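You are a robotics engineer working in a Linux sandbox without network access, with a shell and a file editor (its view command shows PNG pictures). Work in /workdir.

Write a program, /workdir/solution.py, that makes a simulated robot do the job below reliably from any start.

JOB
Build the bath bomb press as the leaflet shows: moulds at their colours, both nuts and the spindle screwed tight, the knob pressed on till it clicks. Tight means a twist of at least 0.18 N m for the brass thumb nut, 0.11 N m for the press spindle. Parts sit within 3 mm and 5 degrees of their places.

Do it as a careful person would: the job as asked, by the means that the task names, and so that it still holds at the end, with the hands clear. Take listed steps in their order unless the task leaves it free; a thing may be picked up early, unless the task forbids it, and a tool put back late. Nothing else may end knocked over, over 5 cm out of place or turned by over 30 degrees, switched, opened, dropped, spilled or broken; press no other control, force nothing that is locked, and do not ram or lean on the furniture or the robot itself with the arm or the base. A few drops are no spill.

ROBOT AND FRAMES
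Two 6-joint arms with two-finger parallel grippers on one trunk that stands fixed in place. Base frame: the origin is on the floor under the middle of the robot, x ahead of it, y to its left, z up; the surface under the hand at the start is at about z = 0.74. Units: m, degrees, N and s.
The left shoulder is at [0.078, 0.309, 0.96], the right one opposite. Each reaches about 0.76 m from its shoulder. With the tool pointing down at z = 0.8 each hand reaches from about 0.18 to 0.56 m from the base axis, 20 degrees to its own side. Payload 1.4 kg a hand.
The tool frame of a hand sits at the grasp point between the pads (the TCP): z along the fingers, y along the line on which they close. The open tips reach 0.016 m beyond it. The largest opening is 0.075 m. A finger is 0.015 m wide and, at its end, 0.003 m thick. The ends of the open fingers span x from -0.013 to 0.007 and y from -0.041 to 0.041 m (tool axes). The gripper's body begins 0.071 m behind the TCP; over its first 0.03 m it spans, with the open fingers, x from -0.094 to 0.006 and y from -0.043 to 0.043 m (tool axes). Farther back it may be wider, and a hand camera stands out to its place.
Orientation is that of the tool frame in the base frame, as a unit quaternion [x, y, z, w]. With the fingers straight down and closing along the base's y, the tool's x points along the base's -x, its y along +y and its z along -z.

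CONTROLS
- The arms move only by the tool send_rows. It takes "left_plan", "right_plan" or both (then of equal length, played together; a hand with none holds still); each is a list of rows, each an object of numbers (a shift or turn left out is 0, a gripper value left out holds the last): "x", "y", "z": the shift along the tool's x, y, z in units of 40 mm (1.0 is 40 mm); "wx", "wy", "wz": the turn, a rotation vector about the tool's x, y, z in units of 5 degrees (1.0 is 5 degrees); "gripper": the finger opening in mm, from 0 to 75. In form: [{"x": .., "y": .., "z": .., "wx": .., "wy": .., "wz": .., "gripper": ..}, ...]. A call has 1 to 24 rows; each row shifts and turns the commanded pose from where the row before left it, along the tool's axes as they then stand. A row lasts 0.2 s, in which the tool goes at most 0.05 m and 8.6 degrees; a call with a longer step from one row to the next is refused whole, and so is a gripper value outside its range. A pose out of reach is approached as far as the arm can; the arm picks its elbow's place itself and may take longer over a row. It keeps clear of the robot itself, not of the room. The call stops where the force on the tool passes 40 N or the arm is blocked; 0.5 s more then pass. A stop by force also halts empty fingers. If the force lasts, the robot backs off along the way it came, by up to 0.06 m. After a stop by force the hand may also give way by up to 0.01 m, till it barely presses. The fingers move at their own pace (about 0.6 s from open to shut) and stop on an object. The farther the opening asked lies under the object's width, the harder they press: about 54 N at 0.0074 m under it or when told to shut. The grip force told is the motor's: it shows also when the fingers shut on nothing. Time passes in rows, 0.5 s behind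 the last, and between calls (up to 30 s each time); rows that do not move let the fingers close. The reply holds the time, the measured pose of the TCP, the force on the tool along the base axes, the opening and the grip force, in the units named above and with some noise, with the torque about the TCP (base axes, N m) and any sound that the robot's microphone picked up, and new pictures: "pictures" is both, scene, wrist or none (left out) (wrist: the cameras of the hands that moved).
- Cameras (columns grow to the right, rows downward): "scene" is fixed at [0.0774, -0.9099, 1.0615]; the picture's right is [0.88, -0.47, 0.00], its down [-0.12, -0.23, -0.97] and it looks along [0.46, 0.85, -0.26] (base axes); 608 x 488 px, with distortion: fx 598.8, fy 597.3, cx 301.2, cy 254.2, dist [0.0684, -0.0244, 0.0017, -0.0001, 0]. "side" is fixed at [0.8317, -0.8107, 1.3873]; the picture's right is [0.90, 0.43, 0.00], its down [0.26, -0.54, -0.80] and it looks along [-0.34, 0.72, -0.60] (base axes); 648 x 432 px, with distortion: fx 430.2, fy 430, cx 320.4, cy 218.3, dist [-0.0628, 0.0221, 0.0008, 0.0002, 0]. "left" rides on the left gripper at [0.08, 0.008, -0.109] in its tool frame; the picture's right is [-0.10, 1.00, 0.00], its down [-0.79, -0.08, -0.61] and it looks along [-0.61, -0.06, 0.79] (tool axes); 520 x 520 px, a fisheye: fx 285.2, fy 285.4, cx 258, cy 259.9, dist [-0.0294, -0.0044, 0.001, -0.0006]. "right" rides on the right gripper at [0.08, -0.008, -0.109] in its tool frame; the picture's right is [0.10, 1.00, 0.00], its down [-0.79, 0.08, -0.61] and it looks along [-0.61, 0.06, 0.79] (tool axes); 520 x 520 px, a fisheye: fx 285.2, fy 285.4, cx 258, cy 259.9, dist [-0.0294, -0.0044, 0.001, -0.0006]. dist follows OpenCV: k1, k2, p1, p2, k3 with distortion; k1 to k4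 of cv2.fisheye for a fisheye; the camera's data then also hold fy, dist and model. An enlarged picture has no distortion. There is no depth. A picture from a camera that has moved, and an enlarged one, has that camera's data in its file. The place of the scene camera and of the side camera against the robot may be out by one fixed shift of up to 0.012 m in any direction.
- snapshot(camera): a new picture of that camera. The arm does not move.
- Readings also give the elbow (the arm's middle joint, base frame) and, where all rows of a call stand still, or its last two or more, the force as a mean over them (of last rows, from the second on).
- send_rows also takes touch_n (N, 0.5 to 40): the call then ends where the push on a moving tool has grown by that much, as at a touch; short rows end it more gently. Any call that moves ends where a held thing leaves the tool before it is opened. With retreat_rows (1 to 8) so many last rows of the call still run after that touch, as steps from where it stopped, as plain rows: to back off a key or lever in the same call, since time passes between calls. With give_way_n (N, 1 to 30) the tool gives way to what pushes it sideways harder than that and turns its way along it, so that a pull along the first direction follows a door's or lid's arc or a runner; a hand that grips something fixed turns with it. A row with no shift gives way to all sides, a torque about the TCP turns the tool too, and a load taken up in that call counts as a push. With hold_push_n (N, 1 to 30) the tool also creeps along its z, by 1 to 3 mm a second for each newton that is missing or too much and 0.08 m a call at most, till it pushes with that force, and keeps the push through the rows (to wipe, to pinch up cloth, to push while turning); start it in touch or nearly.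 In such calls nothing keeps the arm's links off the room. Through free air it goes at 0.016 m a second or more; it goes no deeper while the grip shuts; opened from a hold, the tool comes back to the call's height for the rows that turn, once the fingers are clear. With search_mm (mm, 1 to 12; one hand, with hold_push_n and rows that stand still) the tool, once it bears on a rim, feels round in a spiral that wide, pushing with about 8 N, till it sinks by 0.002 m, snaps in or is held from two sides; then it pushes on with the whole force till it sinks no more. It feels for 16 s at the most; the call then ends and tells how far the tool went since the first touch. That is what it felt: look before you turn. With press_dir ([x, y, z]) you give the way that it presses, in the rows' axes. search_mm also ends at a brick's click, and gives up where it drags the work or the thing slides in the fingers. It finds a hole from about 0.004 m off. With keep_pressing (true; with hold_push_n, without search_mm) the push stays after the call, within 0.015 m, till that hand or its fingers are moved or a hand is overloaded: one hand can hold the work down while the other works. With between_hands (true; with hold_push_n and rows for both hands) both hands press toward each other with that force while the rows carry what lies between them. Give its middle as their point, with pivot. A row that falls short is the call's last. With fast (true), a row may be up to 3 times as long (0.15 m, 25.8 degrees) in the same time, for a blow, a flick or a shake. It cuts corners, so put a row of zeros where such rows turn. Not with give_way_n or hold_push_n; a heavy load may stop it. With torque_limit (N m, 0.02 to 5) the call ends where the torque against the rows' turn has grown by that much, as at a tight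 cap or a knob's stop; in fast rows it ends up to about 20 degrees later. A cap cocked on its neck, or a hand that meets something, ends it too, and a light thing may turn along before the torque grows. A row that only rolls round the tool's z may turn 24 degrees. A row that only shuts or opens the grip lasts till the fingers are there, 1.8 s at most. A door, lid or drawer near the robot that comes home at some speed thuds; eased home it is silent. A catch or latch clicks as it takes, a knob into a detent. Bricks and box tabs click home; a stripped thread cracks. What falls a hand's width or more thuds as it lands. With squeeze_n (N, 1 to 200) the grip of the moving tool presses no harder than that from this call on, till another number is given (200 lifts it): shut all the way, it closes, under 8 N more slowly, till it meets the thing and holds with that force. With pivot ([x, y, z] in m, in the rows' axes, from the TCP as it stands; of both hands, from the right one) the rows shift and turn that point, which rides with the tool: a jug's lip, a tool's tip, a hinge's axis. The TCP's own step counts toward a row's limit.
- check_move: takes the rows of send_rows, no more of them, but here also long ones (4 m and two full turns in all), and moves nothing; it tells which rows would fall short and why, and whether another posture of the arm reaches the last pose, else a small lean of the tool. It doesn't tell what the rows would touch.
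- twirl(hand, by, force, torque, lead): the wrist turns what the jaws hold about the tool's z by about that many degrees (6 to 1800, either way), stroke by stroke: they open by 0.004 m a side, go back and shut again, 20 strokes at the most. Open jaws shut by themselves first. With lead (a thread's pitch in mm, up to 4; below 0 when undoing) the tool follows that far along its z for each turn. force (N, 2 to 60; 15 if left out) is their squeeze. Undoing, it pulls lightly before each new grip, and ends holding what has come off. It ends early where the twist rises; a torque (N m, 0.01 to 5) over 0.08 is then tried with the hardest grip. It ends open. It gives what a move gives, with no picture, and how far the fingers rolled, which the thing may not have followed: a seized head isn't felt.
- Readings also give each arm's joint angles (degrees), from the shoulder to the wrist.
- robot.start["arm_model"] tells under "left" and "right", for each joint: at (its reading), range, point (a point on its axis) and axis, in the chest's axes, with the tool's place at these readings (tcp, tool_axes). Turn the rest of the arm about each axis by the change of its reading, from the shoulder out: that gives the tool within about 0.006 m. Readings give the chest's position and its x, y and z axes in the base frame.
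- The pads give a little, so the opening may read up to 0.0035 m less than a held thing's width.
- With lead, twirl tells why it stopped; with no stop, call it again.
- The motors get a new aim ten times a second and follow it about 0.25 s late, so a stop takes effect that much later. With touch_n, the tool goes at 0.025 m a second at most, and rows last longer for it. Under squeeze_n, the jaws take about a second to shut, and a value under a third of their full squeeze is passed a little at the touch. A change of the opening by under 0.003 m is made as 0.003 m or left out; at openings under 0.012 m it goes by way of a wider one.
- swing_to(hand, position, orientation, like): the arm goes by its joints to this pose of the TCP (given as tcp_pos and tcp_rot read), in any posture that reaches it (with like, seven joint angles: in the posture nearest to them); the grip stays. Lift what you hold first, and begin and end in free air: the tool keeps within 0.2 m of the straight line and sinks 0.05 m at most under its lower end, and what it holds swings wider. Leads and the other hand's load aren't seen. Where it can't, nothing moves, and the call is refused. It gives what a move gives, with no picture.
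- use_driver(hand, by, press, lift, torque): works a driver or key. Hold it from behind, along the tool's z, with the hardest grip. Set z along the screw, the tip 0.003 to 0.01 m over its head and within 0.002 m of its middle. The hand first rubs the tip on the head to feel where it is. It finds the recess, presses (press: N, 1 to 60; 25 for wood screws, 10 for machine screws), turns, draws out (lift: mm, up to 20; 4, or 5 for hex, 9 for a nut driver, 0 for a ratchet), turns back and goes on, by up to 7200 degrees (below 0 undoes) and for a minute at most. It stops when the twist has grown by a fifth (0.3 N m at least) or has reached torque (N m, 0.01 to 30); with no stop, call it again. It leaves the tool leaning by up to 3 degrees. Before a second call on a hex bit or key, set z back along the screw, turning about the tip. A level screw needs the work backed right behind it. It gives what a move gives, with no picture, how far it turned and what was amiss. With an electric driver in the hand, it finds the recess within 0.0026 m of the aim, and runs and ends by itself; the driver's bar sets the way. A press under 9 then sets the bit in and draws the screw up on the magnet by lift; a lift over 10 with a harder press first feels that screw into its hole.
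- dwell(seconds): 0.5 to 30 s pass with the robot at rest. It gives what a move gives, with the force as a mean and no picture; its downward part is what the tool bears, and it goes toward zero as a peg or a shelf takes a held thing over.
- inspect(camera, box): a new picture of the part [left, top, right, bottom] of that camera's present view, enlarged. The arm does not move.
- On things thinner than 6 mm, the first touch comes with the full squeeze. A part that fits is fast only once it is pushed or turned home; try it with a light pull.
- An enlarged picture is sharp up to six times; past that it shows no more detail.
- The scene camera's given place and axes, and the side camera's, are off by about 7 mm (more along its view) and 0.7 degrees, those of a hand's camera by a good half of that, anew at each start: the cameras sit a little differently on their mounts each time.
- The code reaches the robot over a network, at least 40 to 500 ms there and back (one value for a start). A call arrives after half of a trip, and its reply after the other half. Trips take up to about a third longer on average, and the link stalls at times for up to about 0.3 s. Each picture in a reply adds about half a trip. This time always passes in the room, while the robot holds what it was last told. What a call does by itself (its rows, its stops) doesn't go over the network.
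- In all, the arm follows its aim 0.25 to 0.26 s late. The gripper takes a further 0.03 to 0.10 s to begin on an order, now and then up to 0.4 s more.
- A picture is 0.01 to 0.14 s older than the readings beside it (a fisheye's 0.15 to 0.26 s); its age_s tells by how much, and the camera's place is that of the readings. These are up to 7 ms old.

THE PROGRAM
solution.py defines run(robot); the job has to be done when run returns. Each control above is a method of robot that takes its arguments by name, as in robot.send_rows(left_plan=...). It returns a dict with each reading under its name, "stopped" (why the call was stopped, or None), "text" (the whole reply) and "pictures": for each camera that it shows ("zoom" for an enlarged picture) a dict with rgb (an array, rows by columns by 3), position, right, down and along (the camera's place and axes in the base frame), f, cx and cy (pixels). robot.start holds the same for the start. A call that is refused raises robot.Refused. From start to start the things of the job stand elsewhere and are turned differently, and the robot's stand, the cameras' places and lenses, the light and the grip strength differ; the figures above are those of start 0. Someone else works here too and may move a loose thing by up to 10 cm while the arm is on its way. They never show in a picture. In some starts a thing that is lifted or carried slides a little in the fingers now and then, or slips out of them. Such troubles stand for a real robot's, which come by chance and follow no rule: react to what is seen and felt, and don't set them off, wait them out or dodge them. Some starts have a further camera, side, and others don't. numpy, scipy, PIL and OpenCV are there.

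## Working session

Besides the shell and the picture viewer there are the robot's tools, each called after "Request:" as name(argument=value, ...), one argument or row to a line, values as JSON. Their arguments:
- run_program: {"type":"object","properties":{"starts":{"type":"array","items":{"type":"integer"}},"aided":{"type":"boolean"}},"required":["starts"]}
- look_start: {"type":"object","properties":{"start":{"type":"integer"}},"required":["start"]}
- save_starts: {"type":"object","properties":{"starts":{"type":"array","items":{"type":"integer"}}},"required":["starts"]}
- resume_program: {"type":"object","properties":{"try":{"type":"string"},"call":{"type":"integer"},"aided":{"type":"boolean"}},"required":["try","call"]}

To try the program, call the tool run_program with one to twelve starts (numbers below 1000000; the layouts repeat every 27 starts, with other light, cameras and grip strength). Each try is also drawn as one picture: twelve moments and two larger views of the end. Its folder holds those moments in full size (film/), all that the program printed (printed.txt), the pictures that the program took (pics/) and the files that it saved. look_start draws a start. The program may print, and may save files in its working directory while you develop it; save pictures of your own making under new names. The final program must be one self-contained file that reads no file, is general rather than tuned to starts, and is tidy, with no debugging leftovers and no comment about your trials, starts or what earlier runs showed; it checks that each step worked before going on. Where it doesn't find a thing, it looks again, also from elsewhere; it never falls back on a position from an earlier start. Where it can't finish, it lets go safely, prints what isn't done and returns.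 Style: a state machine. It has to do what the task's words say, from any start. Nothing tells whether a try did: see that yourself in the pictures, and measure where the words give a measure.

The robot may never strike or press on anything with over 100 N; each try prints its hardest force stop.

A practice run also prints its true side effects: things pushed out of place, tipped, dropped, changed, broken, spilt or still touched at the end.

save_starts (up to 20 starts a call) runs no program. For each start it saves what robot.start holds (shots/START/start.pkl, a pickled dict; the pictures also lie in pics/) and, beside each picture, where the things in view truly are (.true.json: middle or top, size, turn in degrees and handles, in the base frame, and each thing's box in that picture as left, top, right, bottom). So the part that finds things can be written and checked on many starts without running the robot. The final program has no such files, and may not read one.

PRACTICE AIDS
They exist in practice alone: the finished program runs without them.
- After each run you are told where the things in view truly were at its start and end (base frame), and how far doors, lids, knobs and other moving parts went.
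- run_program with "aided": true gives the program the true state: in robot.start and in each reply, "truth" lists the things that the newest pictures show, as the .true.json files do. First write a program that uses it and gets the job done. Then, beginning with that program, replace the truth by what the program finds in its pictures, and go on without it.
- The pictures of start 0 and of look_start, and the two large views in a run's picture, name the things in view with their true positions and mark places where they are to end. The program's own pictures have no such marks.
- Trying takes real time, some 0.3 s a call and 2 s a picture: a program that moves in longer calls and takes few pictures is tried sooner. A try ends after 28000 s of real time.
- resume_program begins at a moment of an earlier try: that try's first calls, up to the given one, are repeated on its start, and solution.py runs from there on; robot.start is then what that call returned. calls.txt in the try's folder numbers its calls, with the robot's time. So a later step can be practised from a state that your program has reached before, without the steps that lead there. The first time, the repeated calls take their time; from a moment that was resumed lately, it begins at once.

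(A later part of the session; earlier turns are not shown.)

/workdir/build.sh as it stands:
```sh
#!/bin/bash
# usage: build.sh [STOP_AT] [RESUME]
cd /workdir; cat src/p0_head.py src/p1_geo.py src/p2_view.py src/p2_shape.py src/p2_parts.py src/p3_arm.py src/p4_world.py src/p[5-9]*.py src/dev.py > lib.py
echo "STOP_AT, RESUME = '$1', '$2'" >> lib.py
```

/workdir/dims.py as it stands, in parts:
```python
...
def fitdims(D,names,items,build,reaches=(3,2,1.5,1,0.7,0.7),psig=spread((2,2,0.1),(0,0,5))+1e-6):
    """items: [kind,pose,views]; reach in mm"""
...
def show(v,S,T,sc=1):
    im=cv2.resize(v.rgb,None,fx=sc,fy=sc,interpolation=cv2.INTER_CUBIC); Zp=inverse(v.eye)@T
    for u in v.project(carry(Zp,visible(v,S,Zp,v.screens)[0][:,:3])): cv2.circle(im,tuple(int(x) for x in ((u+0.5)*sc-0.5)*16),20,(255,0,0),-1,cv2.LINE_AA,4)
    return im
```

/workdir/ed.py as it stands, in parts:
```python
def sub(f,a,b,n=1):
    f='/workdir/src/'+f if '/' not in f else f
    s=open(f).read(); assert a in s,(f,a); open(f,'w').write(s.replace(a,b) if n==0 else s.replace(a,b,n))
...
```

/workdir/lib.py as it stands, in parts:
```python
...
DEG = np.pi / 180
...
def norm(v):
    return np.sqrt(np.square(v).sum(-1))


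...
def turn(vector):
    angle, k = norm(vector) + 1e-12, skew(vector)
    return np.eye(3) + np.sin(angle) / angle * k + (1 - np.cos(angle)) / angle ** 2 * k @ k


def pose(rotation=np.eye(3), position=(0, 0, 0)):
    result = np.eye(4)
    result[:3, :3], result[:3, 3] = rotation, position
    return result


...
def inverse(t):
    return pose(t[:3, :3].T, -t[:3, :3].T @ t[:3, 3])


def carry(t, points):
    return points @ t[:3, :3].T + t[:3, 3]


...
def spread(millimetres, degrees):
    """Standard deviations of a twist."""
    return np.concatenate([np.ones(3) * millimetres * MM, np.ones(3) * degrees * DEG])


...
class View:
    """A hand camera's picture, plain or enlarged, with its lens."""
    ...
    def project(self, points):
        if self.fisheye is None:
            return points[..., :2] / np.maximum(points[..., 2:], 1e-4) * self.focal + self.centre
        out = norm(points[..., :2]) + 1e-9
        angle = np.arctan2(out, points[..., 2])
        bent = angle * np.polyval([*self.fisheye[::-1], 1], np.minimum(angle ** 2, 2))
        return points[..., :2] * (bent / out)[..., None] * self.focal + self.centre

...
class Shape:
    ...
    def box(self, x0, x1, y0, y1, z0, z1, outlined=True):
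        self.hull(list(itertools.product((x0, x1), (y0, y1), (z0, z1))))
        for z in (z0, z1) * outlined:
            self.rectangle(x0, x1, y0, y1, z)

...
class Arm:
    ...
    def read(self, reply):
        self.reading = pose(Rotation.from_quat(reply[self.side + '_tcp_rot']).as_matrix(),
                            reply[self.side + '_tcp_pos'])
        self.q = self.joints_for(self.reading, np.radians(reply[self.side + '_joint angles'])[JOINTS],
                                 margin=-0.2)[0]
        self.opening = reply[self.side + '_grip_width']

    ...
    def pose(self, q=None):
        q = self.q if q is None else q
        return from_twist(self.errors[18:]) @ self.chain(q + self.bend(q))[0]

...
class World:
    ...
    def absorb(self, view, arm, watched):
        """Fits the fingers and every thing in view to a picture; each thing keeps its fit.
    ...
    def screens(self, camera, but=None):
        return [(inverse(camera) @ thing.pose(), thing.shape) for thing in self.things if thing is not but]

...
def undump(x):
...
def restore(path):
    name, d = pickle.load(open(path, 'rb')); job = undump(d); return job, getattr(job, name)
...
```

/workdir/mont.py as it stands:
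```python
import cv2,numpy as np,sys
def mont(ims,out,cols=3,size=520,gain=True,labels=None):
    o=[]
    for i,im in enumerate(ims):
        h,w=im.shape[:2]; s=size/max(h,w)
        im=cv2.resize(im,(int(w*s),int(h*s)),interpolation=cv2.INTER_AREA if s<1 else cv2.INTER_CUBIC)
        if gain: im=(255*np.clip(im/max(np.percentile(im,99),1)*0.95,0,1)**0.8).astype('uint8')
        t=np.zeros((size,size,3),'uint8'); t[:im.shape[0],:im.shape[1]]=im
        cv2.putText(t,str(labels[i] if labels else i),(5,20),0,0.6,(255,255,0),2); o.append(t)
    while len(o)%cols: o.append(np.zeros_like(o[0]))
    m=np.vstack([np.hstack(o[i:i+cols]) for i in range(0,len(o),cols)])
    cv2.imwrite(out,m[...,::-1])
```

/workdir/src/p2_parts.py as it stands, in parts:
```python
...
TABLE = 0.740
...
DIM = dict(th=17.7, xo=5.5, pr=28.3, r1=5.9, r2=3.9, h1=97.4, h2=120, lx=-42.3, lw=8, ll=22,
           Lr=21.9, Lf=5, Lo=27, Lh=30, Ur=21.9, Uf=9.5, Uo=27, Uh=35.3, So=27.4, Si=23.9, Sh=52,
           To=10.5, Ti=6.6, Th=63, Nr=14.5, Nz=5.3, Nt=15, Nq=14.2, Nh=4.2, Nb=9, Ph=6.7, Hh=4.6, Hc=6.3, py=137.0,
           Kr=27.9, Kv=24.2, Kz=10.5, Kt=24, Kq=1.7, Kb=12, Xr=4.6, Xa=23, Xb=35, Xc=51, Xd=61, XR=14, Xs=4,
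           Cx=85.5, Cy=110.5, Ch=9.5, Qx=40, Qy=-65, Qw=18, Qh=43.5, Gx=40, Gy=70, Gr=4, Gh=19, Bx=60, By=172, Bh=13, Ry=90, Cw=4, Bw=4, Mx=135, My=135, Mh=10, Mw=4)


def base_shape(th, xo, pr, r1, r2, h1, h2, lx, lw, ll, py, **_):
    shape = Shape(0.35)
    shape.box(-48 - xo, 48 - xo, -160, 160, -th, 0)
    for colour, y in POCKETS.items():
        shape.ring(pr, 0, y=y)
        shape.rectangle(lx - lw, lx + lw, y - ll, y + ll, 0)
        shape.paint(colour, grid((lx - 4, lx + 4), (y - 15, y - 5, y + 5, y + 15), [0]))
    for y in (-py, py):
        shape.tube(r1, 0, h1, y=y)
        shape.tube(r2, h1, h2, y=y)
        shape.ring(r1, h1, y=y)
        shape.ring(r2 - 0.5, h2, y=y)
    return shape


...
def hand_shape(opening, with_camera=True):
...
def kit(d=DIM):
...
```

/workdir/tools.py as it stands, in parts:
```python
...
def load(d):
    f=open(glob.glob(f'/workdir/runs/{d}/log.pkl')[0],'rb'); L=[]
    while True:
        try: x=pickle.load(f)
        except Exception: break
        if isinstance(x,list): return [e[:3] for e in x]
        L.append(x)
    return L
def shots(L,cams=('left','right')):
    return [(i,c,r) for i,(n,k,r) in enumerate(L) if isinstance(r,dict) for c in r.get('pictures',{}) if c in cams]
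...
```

```bash
cd /workdir; cat src/dev.py tools.py dims.py ov.py fake.py t5.py t9.py ed.py; ls runs shots; nproc
```

```text
import pickle, os, time, sys, traceback
np.set_printoptions(precision=2, suppress=True, linewidth=200)
class Rec:
    def __init__(s, robot):
        s.r = robot; s.start = robot.start; s.Refused = robot.Refused; s.f = open('log.pkl', 'wb'); s.put(('start', {}, robot.start)); s.n = 0; s.clock = 0
    def put(s, x): pickle.dump(x, s.f); s.f.flush()
    def __getattr__(s, n):
        def f(**k):
            r = getattr(s.r, n)(**k); s.put((n, k, r)); s.n += 1; s.clock = r.get('clock', s.clock); return r
        return f
REC = None
def note(*a):
    with open('notes.txt', 'a') if REC else open(os.dup(1), 'w') as f: print('%4d %4.0f' % (REC.n, REC.clock) if REC else '', *a, file=f)
def shown(rig, v):
    W = rig.world; sc = 1.5
    note('    look', v.arm.side[0], ' '.join('%s:%.2f' % (t.name[:1] + t.name[-11:-8] if ' m' in t.name else t.name[:5], t.fit.merit()) for t in W.things if t.fit and (t.fit.merit() < 0.5 and t.fit.count > 40 and 'tray' not in t.name or t in rig.watched or t is v.arm.held)))
    if not REC: return
    im = cv2.resize(v.rgb, None, fx=sc, fy=sc, interpolation=cv2.INTER_CUBIC); im = (255 * np.clip(im / np.percentile(im, 99), 0, 1) ** 0.8).astype('uint8'); cam = v.arm.camera.pose()
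    for t in W.things:
        T = inverse(cam) @ t.pose(); e = visible(v, t.shape, T, v.screens + W.screens(cam, t))[0]
        for u in v.project(carry(T, e[:, :3])): cv2.circle(im, tuple(int(x) for x in ((u + 0.5) * sc - 0.5) * 16), 12, (0, 255, 0) if t.fit and t.fit.merit() > 0.4 else (255, 0, 0), -1, cv2.LINE_AA, 4)
    os.makedirs('ov', exist_ok=True); cv2.imwrite('ov/%04d.jpg' % REC.n, im[..., ::-1])
class Un(pickle.Unpickler):
    def find_class(s, m, n): return globals()[n] if n in globals() and not m.startswith(('numpy', 'scipy')) else super().find_class(m, n)
class Pk(pickle.Pickler):
    def reducer_override(s, o):
        if isinstance(o, type) and globals().get(o.__name__) is o and not o.__module__.startswith(('numpy', 'scipy')): return eval, (repr(o.__name__),)
        return NotImplemented
def dump(x):
    seen_ = {}
    def go(o):
        if id(o) in seen_: return seen_[id(o)]
        if isinstance(o, Shape): return ('@shape', next((k for k in SHAPES if SHAPES[k] is o), None))
        if isinstance(o, (list, tuple)): return type(o)(go(e) for e in o)
        if isinstance(o, dict): return ['@dict'] + [(go(k), go(v)) for k, v in o.items()]
        if globals().get(type(o).__name__) is type(o) and hasattr(o, '__dict__'):
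            d = seen_[id(o)] = {'@': type(o).__name__}
            d.update({k: go(v) for k, v in o.__dict__.items() if k != 'robot'}); return d
        return o
    return go(x)
def undump(x):
    seen_ = {}
    def go(o):
        if isinstance(o, tuple) and len(o) == 2 and isinstance(o[0], str) and o[0] == '@shape': return SHAPES.get(o[1])
        if isinstance(o, list) and o and isinstance(o[0], str) and o[0] == '@dict': return {go(k): go(v) for k, v in o[1:]}
        if isinstance(o, (list, tuple)): return type(o)(go(e) for e in o)
        if isinstance(o, dict):
            if id(o) not in seen_:
                r = seen_[id(o)] = object.__new__(globals()[o['@']]); r.__dict__.update({k: go(v) for k, v in o.items() if k != '@'})
            return seen_[id(o)]
        return o
    return go(x)
def checkpoint(job, state):
    note('==', state.__name__, job.step.name if job.step else '', job.arm.side if job.arm else '')
    if REC:
        os.makedirs('st', exist_ok=True); pickle.dump((state.__name__, dump(job)), open('st/%04d.pkl' % REC.n, 'wb'))
def restore(path):
    name, d = pickle.load(open(path, 'rb')); job = undump(d); return job, getattr(job, name)
def run(robot):
    global REC
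    REC = Rec(robot)
    if RESUME:
        job, state = restore(RESUME); job.robot = REC; REC.n = int(RESUME[-8:-4])
    else:
        job = Job(REC); state = job.survey
    try:
        while state:
            checkpoint(job, state)
            state = state()
    except Exception:
        note(traceback.format_exc()); print(traceback.format_exc()[-300:])
import pickle,glob,cv2,numpy as np
from mont import mont
def load(d):
    f=open(glob.glob(f'/workdir/runs/{d}/log.pkl')[0],'rb'); L=[]
    while True:
        try: x=pickle.load(f)
        except Exception: break
        if isinstance(x,list): return [e[:3] for e in x]
        L.append(x)
    return L
def shots(L,cams=('left','right')):
    return [(i,c,r) for i,(n,k,r) in enumerate(L) if isinstance(r,dict) for c in r.get('pictures',{}) if c in cams]
def overlay(W,v,things=None,sc=1.5):
    import lib
    im=cv2.resize(v.rgb,None,fx=sc,fy=sc,interpolation=cv2.INTER_CUBIC); im=(255*np.clip(im/np.percentile(im,99),0,1)**0.8).astype('uint8'); cam=v.arm.camera.pose()
    for t in things or W.things+[v.arm.hand]:
        Z=lib.inverse(cam)@t.pose(); h=t is v.arm.hand
        e=lib.visible(v,t.shape,Z,[] if h else v.screens+W.screens(cam,t),h)[0]
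        col=(0,255,0) if t.fit and t.fit.merit()>0.4 else (255,0,0)
        for u in v.project(lib.carry(Z,e[:,:3])): cv2.circle(im,tuple(int(x) for x in ((u+0.5)*sc-0.5)*16),12,col,-1,cv2.LINE_AA,4)
    return im
np.set_printoptions(precision=2,suppress=True,linewidth=190)
KIND={'press base':'base','mould sleeve':'sleeve','stop tube':'tube','brass thumb nut':'nut','wide press plate':'plate','red head bar':'bar'}
def truth_poses(start):
    from truth import things
    from lib import turn,pose,Z,DEG
    O=[]
    for t in things(start%27):
        k=KIND.get(t['name'],t['name']); R=turn(Z*(t['yaw']+90)*DEG) if k in('base','plate','bar') else np.eye(3)
        p=np.array([*t['centre'][:2],t['foot_top_z'][0]])
        if k=='base': p+=R@[0.0055,0,0.019]
        O.append((k,pose(R,p)))
    return sorted(O,key=lambda o:o[0]!='base')
def replay_truth(d,extra=()):
    """views with camera poses in the true frame"""
    import lib
    L=load(d); W=lib.World(L[0][2]); V=[]
    for k,T in truth_poses(int(d.split('start')[1])):
        W.things.append(W.enrol(lib.Body(k,lib.SHAPES[k],None,T),lib.spread((0.4,0.4,0.15),(0.05,0.05,0.3 if k in('base','plate','bar') else 0))))
    last=L[0][2]
    for i,(n,k,r) in enumerate(L):
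        if 'left_tcp_pos' in r: last=r
        for c,p in r.get('pictures',{}).items():
            side=k.get('camera') if c=='zoom' else c
            if side not in('left','right') or i==0: continue
            for a in W.arms: a.read(last)
            v=lib.View(p); a=W.arms[side=='right']; W.absorb(v,a); v.eye=a.camera.pose(); v.i=i; v.fits=[(t,t.fit) for t in W.things if t.fit]; V.append(v)
    return W,V
def rays(v,uv):
    d=(np.asarray(uv,float)-v.centre)/v.focal
    if v.fisheye is None: return np.concatenate([d,np.ones_like(d[...,:1])],-1)
    r=np.linalg.norm(d,axis=-1,keepdims=True)+1e-9; t=r.copy()
    for _ in range(6): t=r/np.polyval([*v.fisheye[::-1],1],t*t)
    return np.concatenate([d/r*np.sin(t),np.cos(t)],-1)
def hit(v,uv,val,ax=2):
    d=rays(v,uv)@v.eye[:3,:3].T; o=v.eye[:3,3]; return o+d*((val-o[ax])/d[...,ax])[...,None]
def ortho(v,x0,x1,y0,y1,z,res=0.0005):
    import lib
    g=np.stack(np.meshgrid(np.arange(x1,x0,-res),np.arange(y1,y0,-res),indexing='ij'),-1); P=np.dstack([g,np.full(g.shape[:2],z)])
    u=v.project(lib.carry(lib.inverse(v.eye),P)).astype('float32'); return cv2.remap(v.rgb,u[...,0],u[...,1],cv2.INTER_CUBIC)
from lib import *
from tools import *
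def fitdims(D,names,items,build,reaches=(3,2,1.5,1,0.7,0.7),psig=spread((2,2,0.1),(0,0,5))+1e-6):
    """items: [kind,pose,views]; reach in mm"""
    D=dict(D); D0=dict(D); P0=[it[1] for it in items]
    for reach in reaches:
        n=len(names); N=n+6*len(items); H=np.zeros((N,N)); b=np.zeros(N); S=build(D); Sd=[build({**D,k:D[k]+0.002}) for k in names]; R=[]
        for j,(k,T,views) in enumerate(items):
            idx=np.r_[:n,n+6*j:n+6*j+6]
            for v in views:
                Zp=inverse(v.eye)@T; eye=inverse(Zp)[:3,3]; E=S[k].outline(eye); vis=visible(v,S[k],Zp,v.screens+getattr(v,'others',{}).get(j,[]))[0]
                ok=(abs(E[:,None,:3]-vis[None,:,:3]).sum(2)<1e-9).any(1)
                if ok.sum()<10: continue
                px,nr,G=v.trace(Zp,E[ok]); sc=v.focal[0]/norm(Zp[:3,3])*MM; rp=max(1.5,reach*sc); off,st=v.nearest_edges(px,nr,rp)
                W=np.minimum(st/0.4,1)*(st>0.08)/(1+(off/(0.35*rp))**2)/(0.5**2+(0.15*sc)**2); J=np.zeros((len(px),n+6)); J[:,n:]=G
                for a,s in enumerate(Sd):
                    E2=s[k].outline(eye)
                    if len(E2)==len(E): J[:,a]=((v.project(carry(Zp,E2[ok,:3]))-px)*nr).sum(1)/0.002
                H[np.ix_(idx,idx)]+=J.T@(J*W[:,None]); b[idx]+=J.T@(W*off); R.append(off[st>0.08]/sc)
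            q=idx[n:]; H[q,q]+=1/psig**2; b[q]-=to_twist(inverse(P0[j])@T)/psig**2
        H[np.arange(n),np.arange(n)]+=0.25; b[:n]-=0.25*np.array([D[k]-D0[k] for k in names]); d=np.linalg.solve(H,b)
        for a,k in enumerate(names): D[k]+=d[a]
        for j,it in enumerate(items): it[1]=it[1]@from_twist(d[n+6*j:n+6*j+6])
    print('med mm %.2f'%np.median(abs(np.concatenate(R))),{k:round(float(D[k]),2) for k in names})
    return D
def show(v,S,T,sc=1):
    im=cv2.resize(v.rgb,None,fx=sc,fy=sc,interpolation=cv2.INTER_CUBIC); Zp=inverse(v.eye)@T
    for u in v.project(carry(Zp,visible(v,S,Zp,v.screens)[0][:,:3])): cv2.circle(im,tuple(int(x) for x in ((u+0.5)*sc-0.5)*16),20,(255,0,0),-1,cv2.LINE_AA,4)
    return im
import sys,cv2,glob
from mont import mont
ims=[];lab=[]
for a in sys.argv[1:]:
    if '_' in a or ':' in a: run=a if '_' in a else a.replace(':','_start'); continue
    F=sorted(glob.glob(f'/workdir/runs/{run}/ov/*.jpg')); f=min(F,key=lambda f:abs(int(f[-8:-4])-int(a))); ims.append(cv2.imread(f)[...,::-1]); lab.append(run[9:]+':'+f[-8:-4])
n=len(ims); mont(ims,'/workdir/v/a.png',3 if n>4 or n==3 else 2,620 if n>4 or n==3 else 780,gain=False,labels=lab)
import lib
from lib import *
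from tools import *
import sys,time
class Fake:
    class Refused(Exception): pass
    def __init__(s,J): s.J=J; s.rows=0; s.calls=0; s.C={a:a.chain(a.aim)[0] for a in J.arms}; s.q={a:a.aim for a in J.arms}; s.g={a:a.opening for a in J.arms}
    def reply(s):
        r={'stopped':None,'text':''}
        for a in s.J.arms:
            r[a.side+'_tcp_pos']=s.C[a][:3,3]; r[a.side+'_tcp_rot']=Rotation.from_matrix(s.C[a][:3,:3]).as_quat(); j=np.zeros(7); j[JOINTS]=np.degrees(s.q[a]); r[a.side+'_joint angles']=j; r[a.side+'_grip_width']=s.g[a]
        return r
    def send_rows(s,**k):
        s.calls+=1; s.rows+=max(len(k.get(a.side+'_plan',[])) for a in s.J.arms)
        for a in s.J.arms:
            for row in k.get(a.side+'_plan',[]):
                t=np.array([row.get(x,0) for x in('x','y','z','wx','wy','wz')])*spread(40,5)
                assert norm(t[:3])<0.05 and norm(t[3:])<8.6*DEG,t
                s.C[a]=s.C[a]@from_twist(t); s.q[a]=a.joints_for(s.C[a],s.q[a],-0.2)[0]
                if 'gripper' in row: s.g[a]=row['gripper']*MM or (grip_of(s.J.part.name).width if s.J.part else 12)*MM
        return s.reply()
    def twirl(s,**k): return dict(s.reply(),text='tight',stopped='tight')
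def look(J,arm,*a):
    J.robot.looks=getattr(J.robot,'looks',0)+1
    for t in J.world.things: t.fit=Fit(None,None,None,0.9,0.9,100,0)
Job.look=look
for st in sys.argv[2:]:
    J,_=restore('/tmp/J%s.pkl'%st); J.robot=Fake(J); state=J.bring_base; t0=time.time(); out=[]
    if sys.argv[1]=='q':
        def nt(*a):
            if a[0]=='  route' and a[3]<-4: out.append('r%.0f'%a[3])
        lib.note=nt
    try:
        while state:
            lib.note('==',state.__name__,J.step and J.step.name)
            if state.__name__=='grasp': out.append('%s:%s%.0f%s'%(J.part.name[:1]+J.part.name[-11:-9] if ' m' in J.part.name else J.part.name[:3],J.arm.side[0],np.degrees(np.arccos(-J.hold[2,2].clip(-1,1))),'' if J.spot is None else '>'))
            state=state()
    except Trouble as e: out.append('TROUBLE %s'%e)
    print(st,'cpu %.0f robot %.0fs looks %d'%(time.time()-t0,J.robot.rows*0.2+J.robot.calls*0.8,J.robot.looks),*out)
from lib import *
from tools import *
import sys,time
for d in sorted(glob.glob('runs/009*')):
    if sys.argv[1:] and d[-2:] not in sys.argv: continue
    L=load(d[5:])
    class R: start=L[0][2]
    J=Job(R); W=J.world; t0=time.time(); V=[]
    base=J.base=W.add('base',shift((0.47,-0.08,0.759))@pose(turn(Z*np.pi*(d[-2:]=='51'))),np.diag(spread((15,45,0.1),(0.05,0.05,4))**2))
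    for i,c,r in shots(L):
        if i==0: continue
        for a in W.arms: a.read(r)
        v=View(r['pictures'][c]); a=W.arms[c=='right']; W.absorb(v,a,{}); V.append(v)
    import lib; lib.note=lambda *a: None
    J.find(V); m=J.missing(); t1=time.time()
    W.find(m,V,True)
    T=truth_poses(int(d[-2:])); G=T[0][1]@inverse(base.local); out=[]
    for b in W.things:
        p=(G@b.local)[:3,3]; c=[t[:3,3] for k,t in T if k==b.name]
        e=min([p-x for x in c],key=norm) if c else p
        tl=np.degrees(np.arccos(b.local[2,2]))
        if norm(e)>0.005 or tl>2: out.append('%s %s %.0f'%(b.name[:7],(e*1000).round().astype(int),tl))
    print(d[-2:],'%.0fs %.0fs'%(t1-t0,time.time()-t1),m,J.missing(),'; '.join(out))
    pickle.dump(('choose',dump(J)),open('/tmp/J%s.pkl'%d[-2:],'wb'))
from dims import *
ims=[]
for st in (27,33):
    W,V=replay_truth('009_start%d'%st); sh={27:0,33:0.05}[st]
    for v in V: v.charts={}
    pickle.dump(dump((W,V)),open('/tmp/R%d.pkl'%st,'wb'))
    l=[v for v in V if v.arm.side=='left']; r=[v for v in V if v.arm.side=='right']
    ims+=[ortho(l[0],0.36,0.72,0.07+sh,0.43+sh,0.749),ortho(r[1],0.44,0.80,-0.25+sh,0.11+sh,0.752),ortho(r[3],0.37,0.73,-0.55+sh,-0.19+sh,0.749)]
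for im in ims:
    for k in range(0,720,40): im[k,:8]=im[:8,k]=(255,0,0)
mont(ims,'v/a.png',3,720*5//6)
def sub(f,a,b,n=1):
    f='/workdir/src/'+f if '/' not in f else f
    s=open(f).read(); assert a in s,(f,a); open(f,'w').write(s.replace(a,b) if n==0 else s.replace(a,b,n))
def cut(f,a,b,new):
    f='/workdir/src/'+f if '/' not in f else f
    s=open(f).read(); i=s.index(a); j=s.index(b,i) if b else len(s); open(f,'w').write(s[:i]+new+s[j:])
runs:
003_start0
004_start0
005_start0
005_start13
006_start0
006_start1
006_start2
006_start3
006_start4
007_start0
008_start0
009_start27
009_start28
009_start29
009_start32
009_start33
009_start36
009_start41
009_start43
009_start46
009_start49
009_start51
009_start52
010_start16
010_start2
010_start5
010_start6
011_start16
011_start5

shots:
0
1
10
11
12
13
14
15
16
17
18
19
2
20
21
22
23
24
25
26
3
4
5
6
7
8
9
2
```

View /workdir/start0/pics/000_side.png

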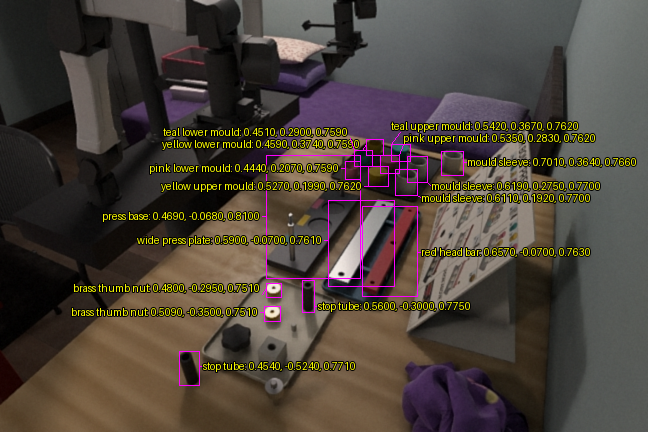

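```bash
cd /workdir; export OMP_NUM_THREADS=1; sed -i 's/W.absorb(v,a); v.eye/W.absorb(v,a,{}); v.eye/' tools.py; ./build.sh; time python t9.py 2>&1 | tail -5; cat truth.py; cat shots/0/pics/000_left.true.json | head -c 1500; ls shots/0 shots/0/pics
```

```text
import json,glob
def things(s):
    th={}
    for f in glob.glob(f'/workdir/shots/{s}/pics/*.true.json'):
        for t in json.load(open(f))['things']:
            th[(t['name'],tuple(t['centre']))]=t
    return [th[k] for k in sorted(th)]
{"time_s": 0.0, "things": [{"name": "press base", "centre": [0.469, -0.068, 0.81], "size": [0.32, 0.096, 0.139], "yaw": -90.0, "tilt": 0, "foot_top_z": [0.74, 0.879], "box": [-27, 253, 96, 356]}, {"name": "pink lower mould", "centre": [0.444, 0.207, 0.759], "size": [0.054, 0.054, 0.03], "yaw": -95.0, "tilt": 0, "foot_top_z": [0.744, 0.774], "box": [103, 242, 136, 279]}, {"name": "mould sleeve", "centre": [0.701, 0.364, 0.766], "size": [0.055, 0.055, 0.052], "yaw": 21.0, "tilt": 0, "foot_top_z": [0.74, 0.792], "box": [225, 333, 253, 363]}, {"name": "pink upper mould", "centre": [0.535, 0.283, 0.762], "size": [0.054, 0.054, 0.036], "yaw": -95.0, "tilt": 0, "foot_top_z": [0.744, 0.78]}, {"name": "yellow lower mould", "centre": [0.459, 0.374, 0.759], "size": [0.054, 0.054, 0.03], "yaw": -95.0, "tilt": 0, "foot_top_z": [0.744, 0.774], "box": [202, 237, 238, 276]}, {"name": "mould sleeve", "centre": [0.619, 0.275, 0.77], "size": [0.055, 0.055, 0.052], "yaw": -95.0, "tilt": 0, "foot_top_z": [0.744, 0.796], "box": [196, 313, 203, 347]}, {"name": "yellow upper mould", "centre": [0.527, 0.199, 0.762], "size": [0.054, 0.054, 0.036], "yaw": -95.0, "tilt": 0, "foot_top_z": [0.744, 0.78], "box": [117, 282, 143, 310]}, {"name": "teal lower mould", "centre": [0.451, 0.29, 0.759], "size": [0.054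, 0.054, 0.03], "yaw": -95.0, "tilt": 0, "foot_top_z": [0.744, 0.774], "box": [150, 240, 179, 273]}, {"name": "mould sleeve", "centre": [0.611, 0.192, 0.77], "size": [0.055, 0.055, 0.052], "yaw": -95.0shots/0:
pics
start.pkl

shots/0/pics:
000_left.json
000_left.png
000_left.true.json
000_right.json
000_right.png
000_right.true.json
000_scene.json
000_scene.png
000_scene.true.json
000_side.json
000_side.png
000_side.true.json
real	0m7.021s
user	0m5.931s
sys	0m1.105s
```

View /workdir/v/a.png

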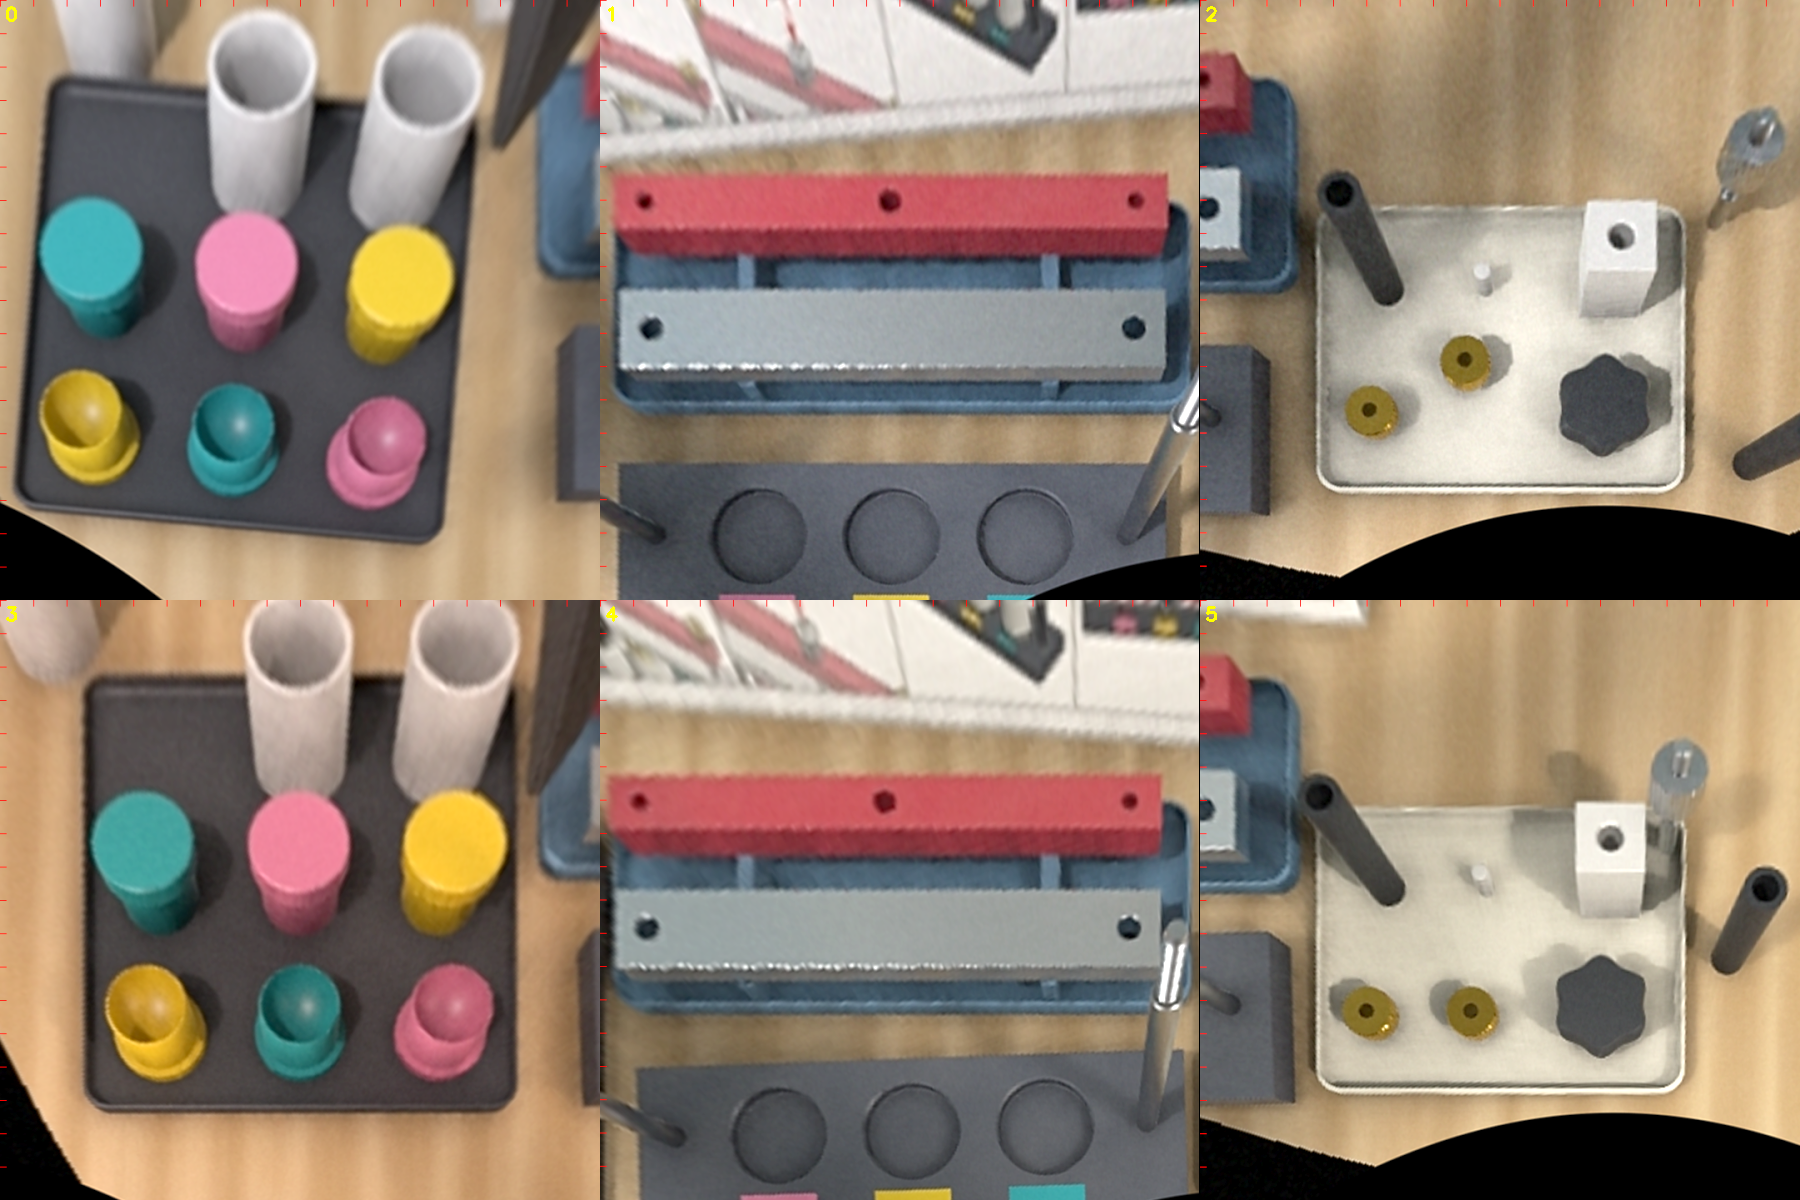

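```bash
cd /workdir; export OMP_NUM_THREADS=1; cat > t10.py <<'E'
from dims import *
D=dict(DIM,Mx=129.5,My=129.5); items=[]
for st,bl,cr,bk in ((27,(0.6155,-0.069,0),(0.5205,-0.371,0),(0.533,0.282,-5)),(33,(0.6155,-0.019,0),(0.5205,-0.321,0),(0.539,0.299,0))):
    W,V=undump(pickle.load(open('/tmp/R%d.pkl'%st,'rb')))
    for k,p in (('blue tray',bl),('cream tray',cr),('black tray',bk)):
        T=pose(turn(Z*p[2]*DEG),(p[0],p[1],TABLE)); vs=[v for v in V if norm(v.eye[:3,3]-T[:3,3])<0.42]
        for v in vs:
            v.others=getattr(v,'others',{}); v.others[len(items)]=W.screens(v.eye)
        items.append([k,T,vs]); print(k,len(vs))
names='Mx My Mh Mw Cx Cy Ch Cw Bx By Bh Bw Ry Qx Qy Qw Qh Gx Gy Gr Gh'.split()
D=fitdims(D,names,items,kit,reaches=(5,4,3,2,1.5,1,1),psig=spread((4,4,0.1),(0,0,5))+1e-6)
S=kit(D); ims=[]
for k,T,vs in items:
    print(k,T[:3,3]); v=min(vs,key=lambda v:norm(v.project(carry(inverse(v.eye),T[:3,3]))-(260,200))); ims.append(show(v,S[k],T,1.5))
mont(ims,'v/a.png',3,620)
E
python t10.py
```

```text
blue tray 2
cream tray 5
black tray 5
blue tray 3
cream tray 6
black tray 5Traceback (most recent call last):
  File "/workdir/t10.py", line 11, in <module>
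    D=fitdims(D,names,items,kit,reaches=(5,4,3,2,1.5,1,1),psig=spread((4,4,0.1),(0,0,5))+1e-6)
  File "/workdir/dims.py", line 11, in fitdims
    Zp=inverse(v.eye)@T; eye=inverse(Zp)[:3,3]; E=S[k].outline(eye); vis=visible(v,S[k],Zp,v.screens+getattr(v,'others',{}).get(j,[]))[0]
                                                                         ~~~~~~~^^^^^^^^^^^^^^^^^^^^^^^^^^^^^^^^^^^^^^^^^^^^^^^^^^^^^^
  File "/workdir/lib.py", line 871, in visible
    middle = carry(where, other.middle)
                          ^^^^^^^^^^^^
AttributeError: 'NoneType' object has no attribute 'middle'
```

View /workdir/v/a.png

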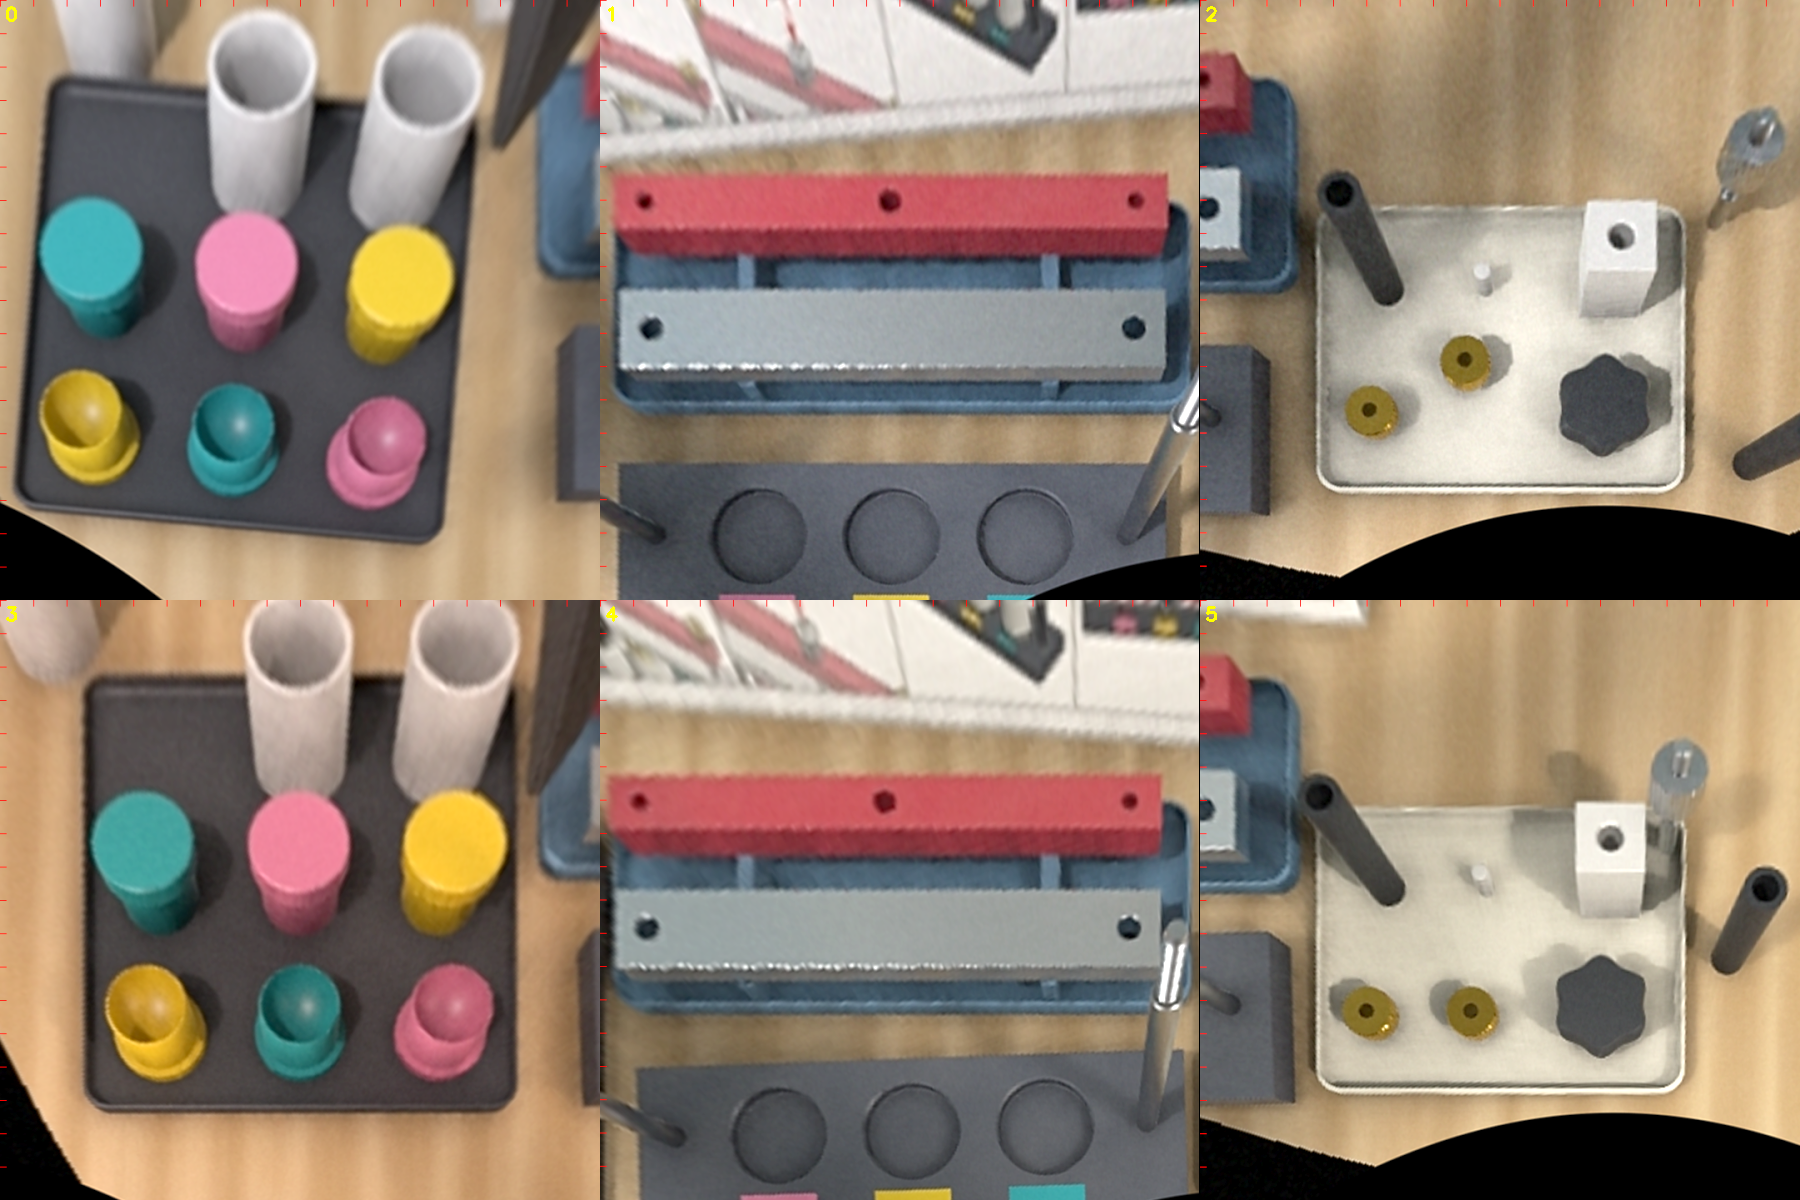

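```bash
cd /workdir; export OMP_NUM_THREADS=1; sed -i "s#W,V=undump(pickle.load(open('/tmp/R%d.pkl'%st,'rb')))#W,V=replay_truth('009_start%d'%st)#" t10.py; python t10.py
```

```text
blue tray 2
cream tray 5
black tray 5
blue tray 3
cream tray 6
black tray 5
med mm 0.31 {'Mx': 129.03, 'My': 130.01, 'Mh': 11.74, 'Mw': 0.21, 'Cx': 85.48, 'Cy': 110.21, 'Ch': 10.85, 'Cw': 2.68, 'Bx': 58.81, 'By': 172.92, 'Bh': 8.13, 'Bw': 3.82, 'Ry': 90.25, 'Qx': 39.6, 'Qy': -64.97, 'Qw': 17.9, 'Qh': 43.37, 'Gx': 38.86, 'Gy': 70.11, 'Gr': 3.94, 'Gh': 19.4}
blue tray [ 0.62 -0.07  0.74]
cream tray [ 0.52 -0.37  0.74]
black tray [0.54 0.28 0.74]
blue tray [ 0.62 -0.02  0.74]
cream tray [ 0.52 -0.32  0.74]
black tray [0.54 0.3  0.74]
```

```bash
cd /workdir; export OMP_NUM_THREADS=1; python - <<'E'
from ed import *
sub('p2_parts.py','Cx=85.5, Cy=110.5, Ch=9.5, Qx=40, Qy=-65, Qw=18, Qh=43.5, Gx=40, Gy=70, Gr=4, Gh=19, Bx=60, By=172, Bh=13, Ry=90, Cw=4, Bw=4, Mx=135, My=135, Mh=10, Mw=4','Cx=85.5, Cy=110.3, Ch=11, Qx=39.6, Qy=-65, Qw=18, Qh=43.5, Gx=39, Gy=70, Gr=4, Gh=19.4, Bx=59.5, By=172.7, Bh=11, Ry=90, Cw=2.7, Bw=2.7, Mx=129.5, My=129.5, Mh=11, Mw=2.7')
E
./build.sh; grep -n "==" runs/010_start16/notes.txt | head -40; sed -n 30,75p runs/010_start16/notes.txt
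```

```text
1:   0    0 == survey  
34:  18   26 == bring_base  
47:  37   92 == choose  
55:  37   92 == grasp teal lower mould left
68:  53  121 == fit teal lower mould left
105: 100  200 == choose teal lower mould left
113: 100  200 == grasp yellow lower mould left
125: 115  226 == fit yellow lower mould left
156: 152  286 == choose yellow lower mould left
166: 152  286 == grasp pink lower mould left
177: 165  307 == fit pink lower mould left
207: 202  362 == choose pink lower mould left
212: 202  362 == grasp sleeve left
224: 217  385 == fit sleeve left
249: 247  435 == choose sleeve left
254: 247  435 == grasp sleeve left
266: 262  459 == fit sleeve left
286: 287  498 == choose sleeve left
294: 287  498 == grasp sleeve left
306: 303  528 == fit sleeve left
336: 339  588 == choose sleeve left
344: 339  588 == grasp teal upper mould left
356: 354  613 == fit teal upper mould left
387: 392  677 == choose teal upper mould left
397: 392  677 == grasp yellow upper mould left
410: 407  703 == fit yellow upper mould left
424: 424  733 == choose yellow upper mould left
432: 424  733 == grasp pink upper mould left
  18   26   found blue tray 0.6 [596.67 -64.64 739.11] [0.   0.01 1.  ]
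  18   26   found knob 0.6 [ 456.52 -442.77  742.1 ] [0.01 0.01 1.  ]
  18   26   found spindle 0.71 [ 477.52 -529.34  739.34] [-0.  0.  1.]
  18   26 missing []
  18   26 == bring_base  
  18   26   post left (np.float64(2.069806960263527), 20, 0)
  18   26   route left 0.94 0.0
  20   60     look l base:0.78
  20   60   post right (np.float64(2.2618118815079913), 10, 0)
  20   60   route right 0.94 0.0
  22   64     look r base:0.79
  24   68     look l base:0.78
  27   73     look r base:0.78
  29   76   posts [0.0115, 0.0115]
  36   92     look l base:0.77
  37   92     look r base:0.77 tube:0.47
  37   92   base [290.26  -1.7  759.61] 0.4613457994880688
  37   92 == choose  
  37   92     left 0 2.49 1.31
  37   92     left 10 2.49 1.04
  37   92     left 20 2.49 -0.5
  37   92     left 30 2.49 0.66
  37   92     left 40 2.49 0.88
  37   92     left 48 2.25 0.95
  37   92     left 55 0.11 0.98
  37   92 == grasp teal lower mould left
  37   92   route right 0.917 0.0
  38   98   route left 0.914 -0.3
  40  102     look l tlow:0.73
  42  104     look l tlow:0.71
  44  108     settle [ 1.21 -0.17 -0.47  0.07 -0.1   0.27] [ 0.08  0.74 -0.44 -0.16  0.21  0.39]
  46  112     settle [ 0.78 -0.51  0.9  -0.25  0.02 -0.31] [-0.05  0.79 -0.74 -0.38 -0.03 -0.06]
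  48  115     settle [ 0.36  0.34  0.87 -0.03  0.02 -0.19] [-0.01  0.79 -0.96 -0.58 -0.07 -0.2 ]
  50  117     look l tlow:0.66
  50  117   at grasp [-1.28 -0.13 -0.79 -0.01  0.3   0.14]
  51  119   took teal lower mould 44.0
  53  121     look l tlow:0.73
  53  121   in hand [ 1.46 -0.02 -0.18  0.05 -0.16 -0.27]
  53  121 == fit teal lower mould left
  53  121   route left 0.86 0.0
  55  127     look l base:0.71 tlow:0.82
  57  131     settle [ 0.89  1.26 -0.02 -0.05 -0.27  0.08] [-0.05  0.64 -0.32 -0.04 -0.11  0.06]
  59  135     settle [ 0.96  1.45  3.21 -0.38  0.44  0.2 ] [-0.02  0.19 -0.35 -0.06  0.26  0.3 ]
  61  139     settle [-0.92 -0.69 -1.25  0.1  -0.    0.09] [ 0.09  0.19 -0.03  0.13  0.28  0.5 ]
  62  139     look l base:0.74 tlow:0.79
  62  139   hover [ 0.74 -0.63  1.3  -0.23 -0.03 -0.08]
```

```bash
cd /workdir; export OMP_NUM_THREADS=1; cat > t11.py <<'E'
from dims import *
import lib
lib.note=lambda *a:None
items=[]
def views(run,st,ids):
    J,_=restore('runs/%s/st/%04d.pkl'%(run,st)); L=load(run); W=J.world
    for a in W.arms: a.hand.shape=hand_shape(0.075); a.goal=a.q
    out=[]
    for i,c,r in shots(L):
        if i<=st or i>max(ids): continue
        for a in W.arms: a.read(r)
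        a=W.arms[c=='right']; v=View(r['pictures'][c]); W.absorb(v,a,{J.base:spread((4,4,.3),(.3,.3,2))}); v.eye=a.camera.pose()
        if i in ids: out.append((v,J.base.pose(),W.screens(v.eye,J.base)))
    return out
for run in ('010_start16','010_start5','010_start2','010_start6'):
    N=[l.split() for l in open('runs/%s/notes.txt'%run)]
    st=[int(l[0]) for l in N if l[2:4]==['==','fit']][0]
    ids=[int(l[0]) for l in N if l[2:3]==['look'] and int(l[0])>st][:2]
    o=views(run,st,ids)+views(run,18,[20,22,24,27])
    for v,T,scr in o:
        v.others={len(items):scr}; items.append(['base',T,[v]])
names='th xo pr r1 r2 h1 h2 lx lw ll py bx'.split()
def build(D):
    return {'base':base_shape(**D)}
D=fitdims(dict(DIM,bx=48),names,items,build,reaches=(2,1.5,1,0.7,0.7),psig=spread(3,1))
S=build(D)
ims=[show(it[2][0],S['base'],it[1],2.4)[:1000,:] for it in items[:1]+items[2:4]+items[6:7]]
mont(ims,'v/a.png',2,900)
E
python - <<'E'
from ed import *
sub('p2_parts.py','def base_shape(th, xo, pr, r1, r2, h1, h2, lx, lw, ll, py, **_):','def base_shape(th, xo, pr, r1, r2, h1, h2, lx, lw, ll, py, bx=48, **_):')
sub('p2_parts.py','shape.box(-48 - xo, 48 - xo,','shape.box(-bx - xo, bx - xo,')
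E
./build.sh; python t11.py
```

```text
Traceback (most recent call last):
  File "/workdir/t11.py", line 19, in <module>
    o=views(run,st,ids)+views(run,18,[20,22,24,27])
      ~~~~~^^^^^^^^^^^^
  File "/workdir/t11.py", line 11, in views
    for a in W.arms: a.read(r)
                     ~~~~~~^^^
  File "/workdir/lib.py", line 498, in read
    self.reading = pose(Rotation.from_quat(reply[self.side + '_tcp_rot']).as_matrix(),
                                           ~~~~~^^^^^^^^^^^^^^^^^^^^^^^^
KeyError: 'left_tcp_rot'
```

```bash
cd /workdir; export OMP_NUM_THREADS=1; python - <<'E'
from ed import *
sub('./tools.py',"""    return [(i,c,r) for i,(n,k,r) in enumerate(L) if isinstance(r,dict) for c in r.get('pictures',{}) if c in cams]""","""    out=[]; last={}
    for i,(n,k,r) in enumerate(L):
        last={**last,**r}; out+=[(i,c,last) for c in r.get('pictures',{}) if c in cams]
    return out""")
E
python t11.py
```

```text
med mm 0.22 {'th': 16.7, 'xo': 5.2, 'pr': 28.29, 'r1': 5.91, 'r2': 3.86, 'h1': 97.04, 'h2': 119.6, 'lx': -42.29, 'lw': 8.02, 'll': 21.98, 'py': 136.97, 'bx': 48.23}
```

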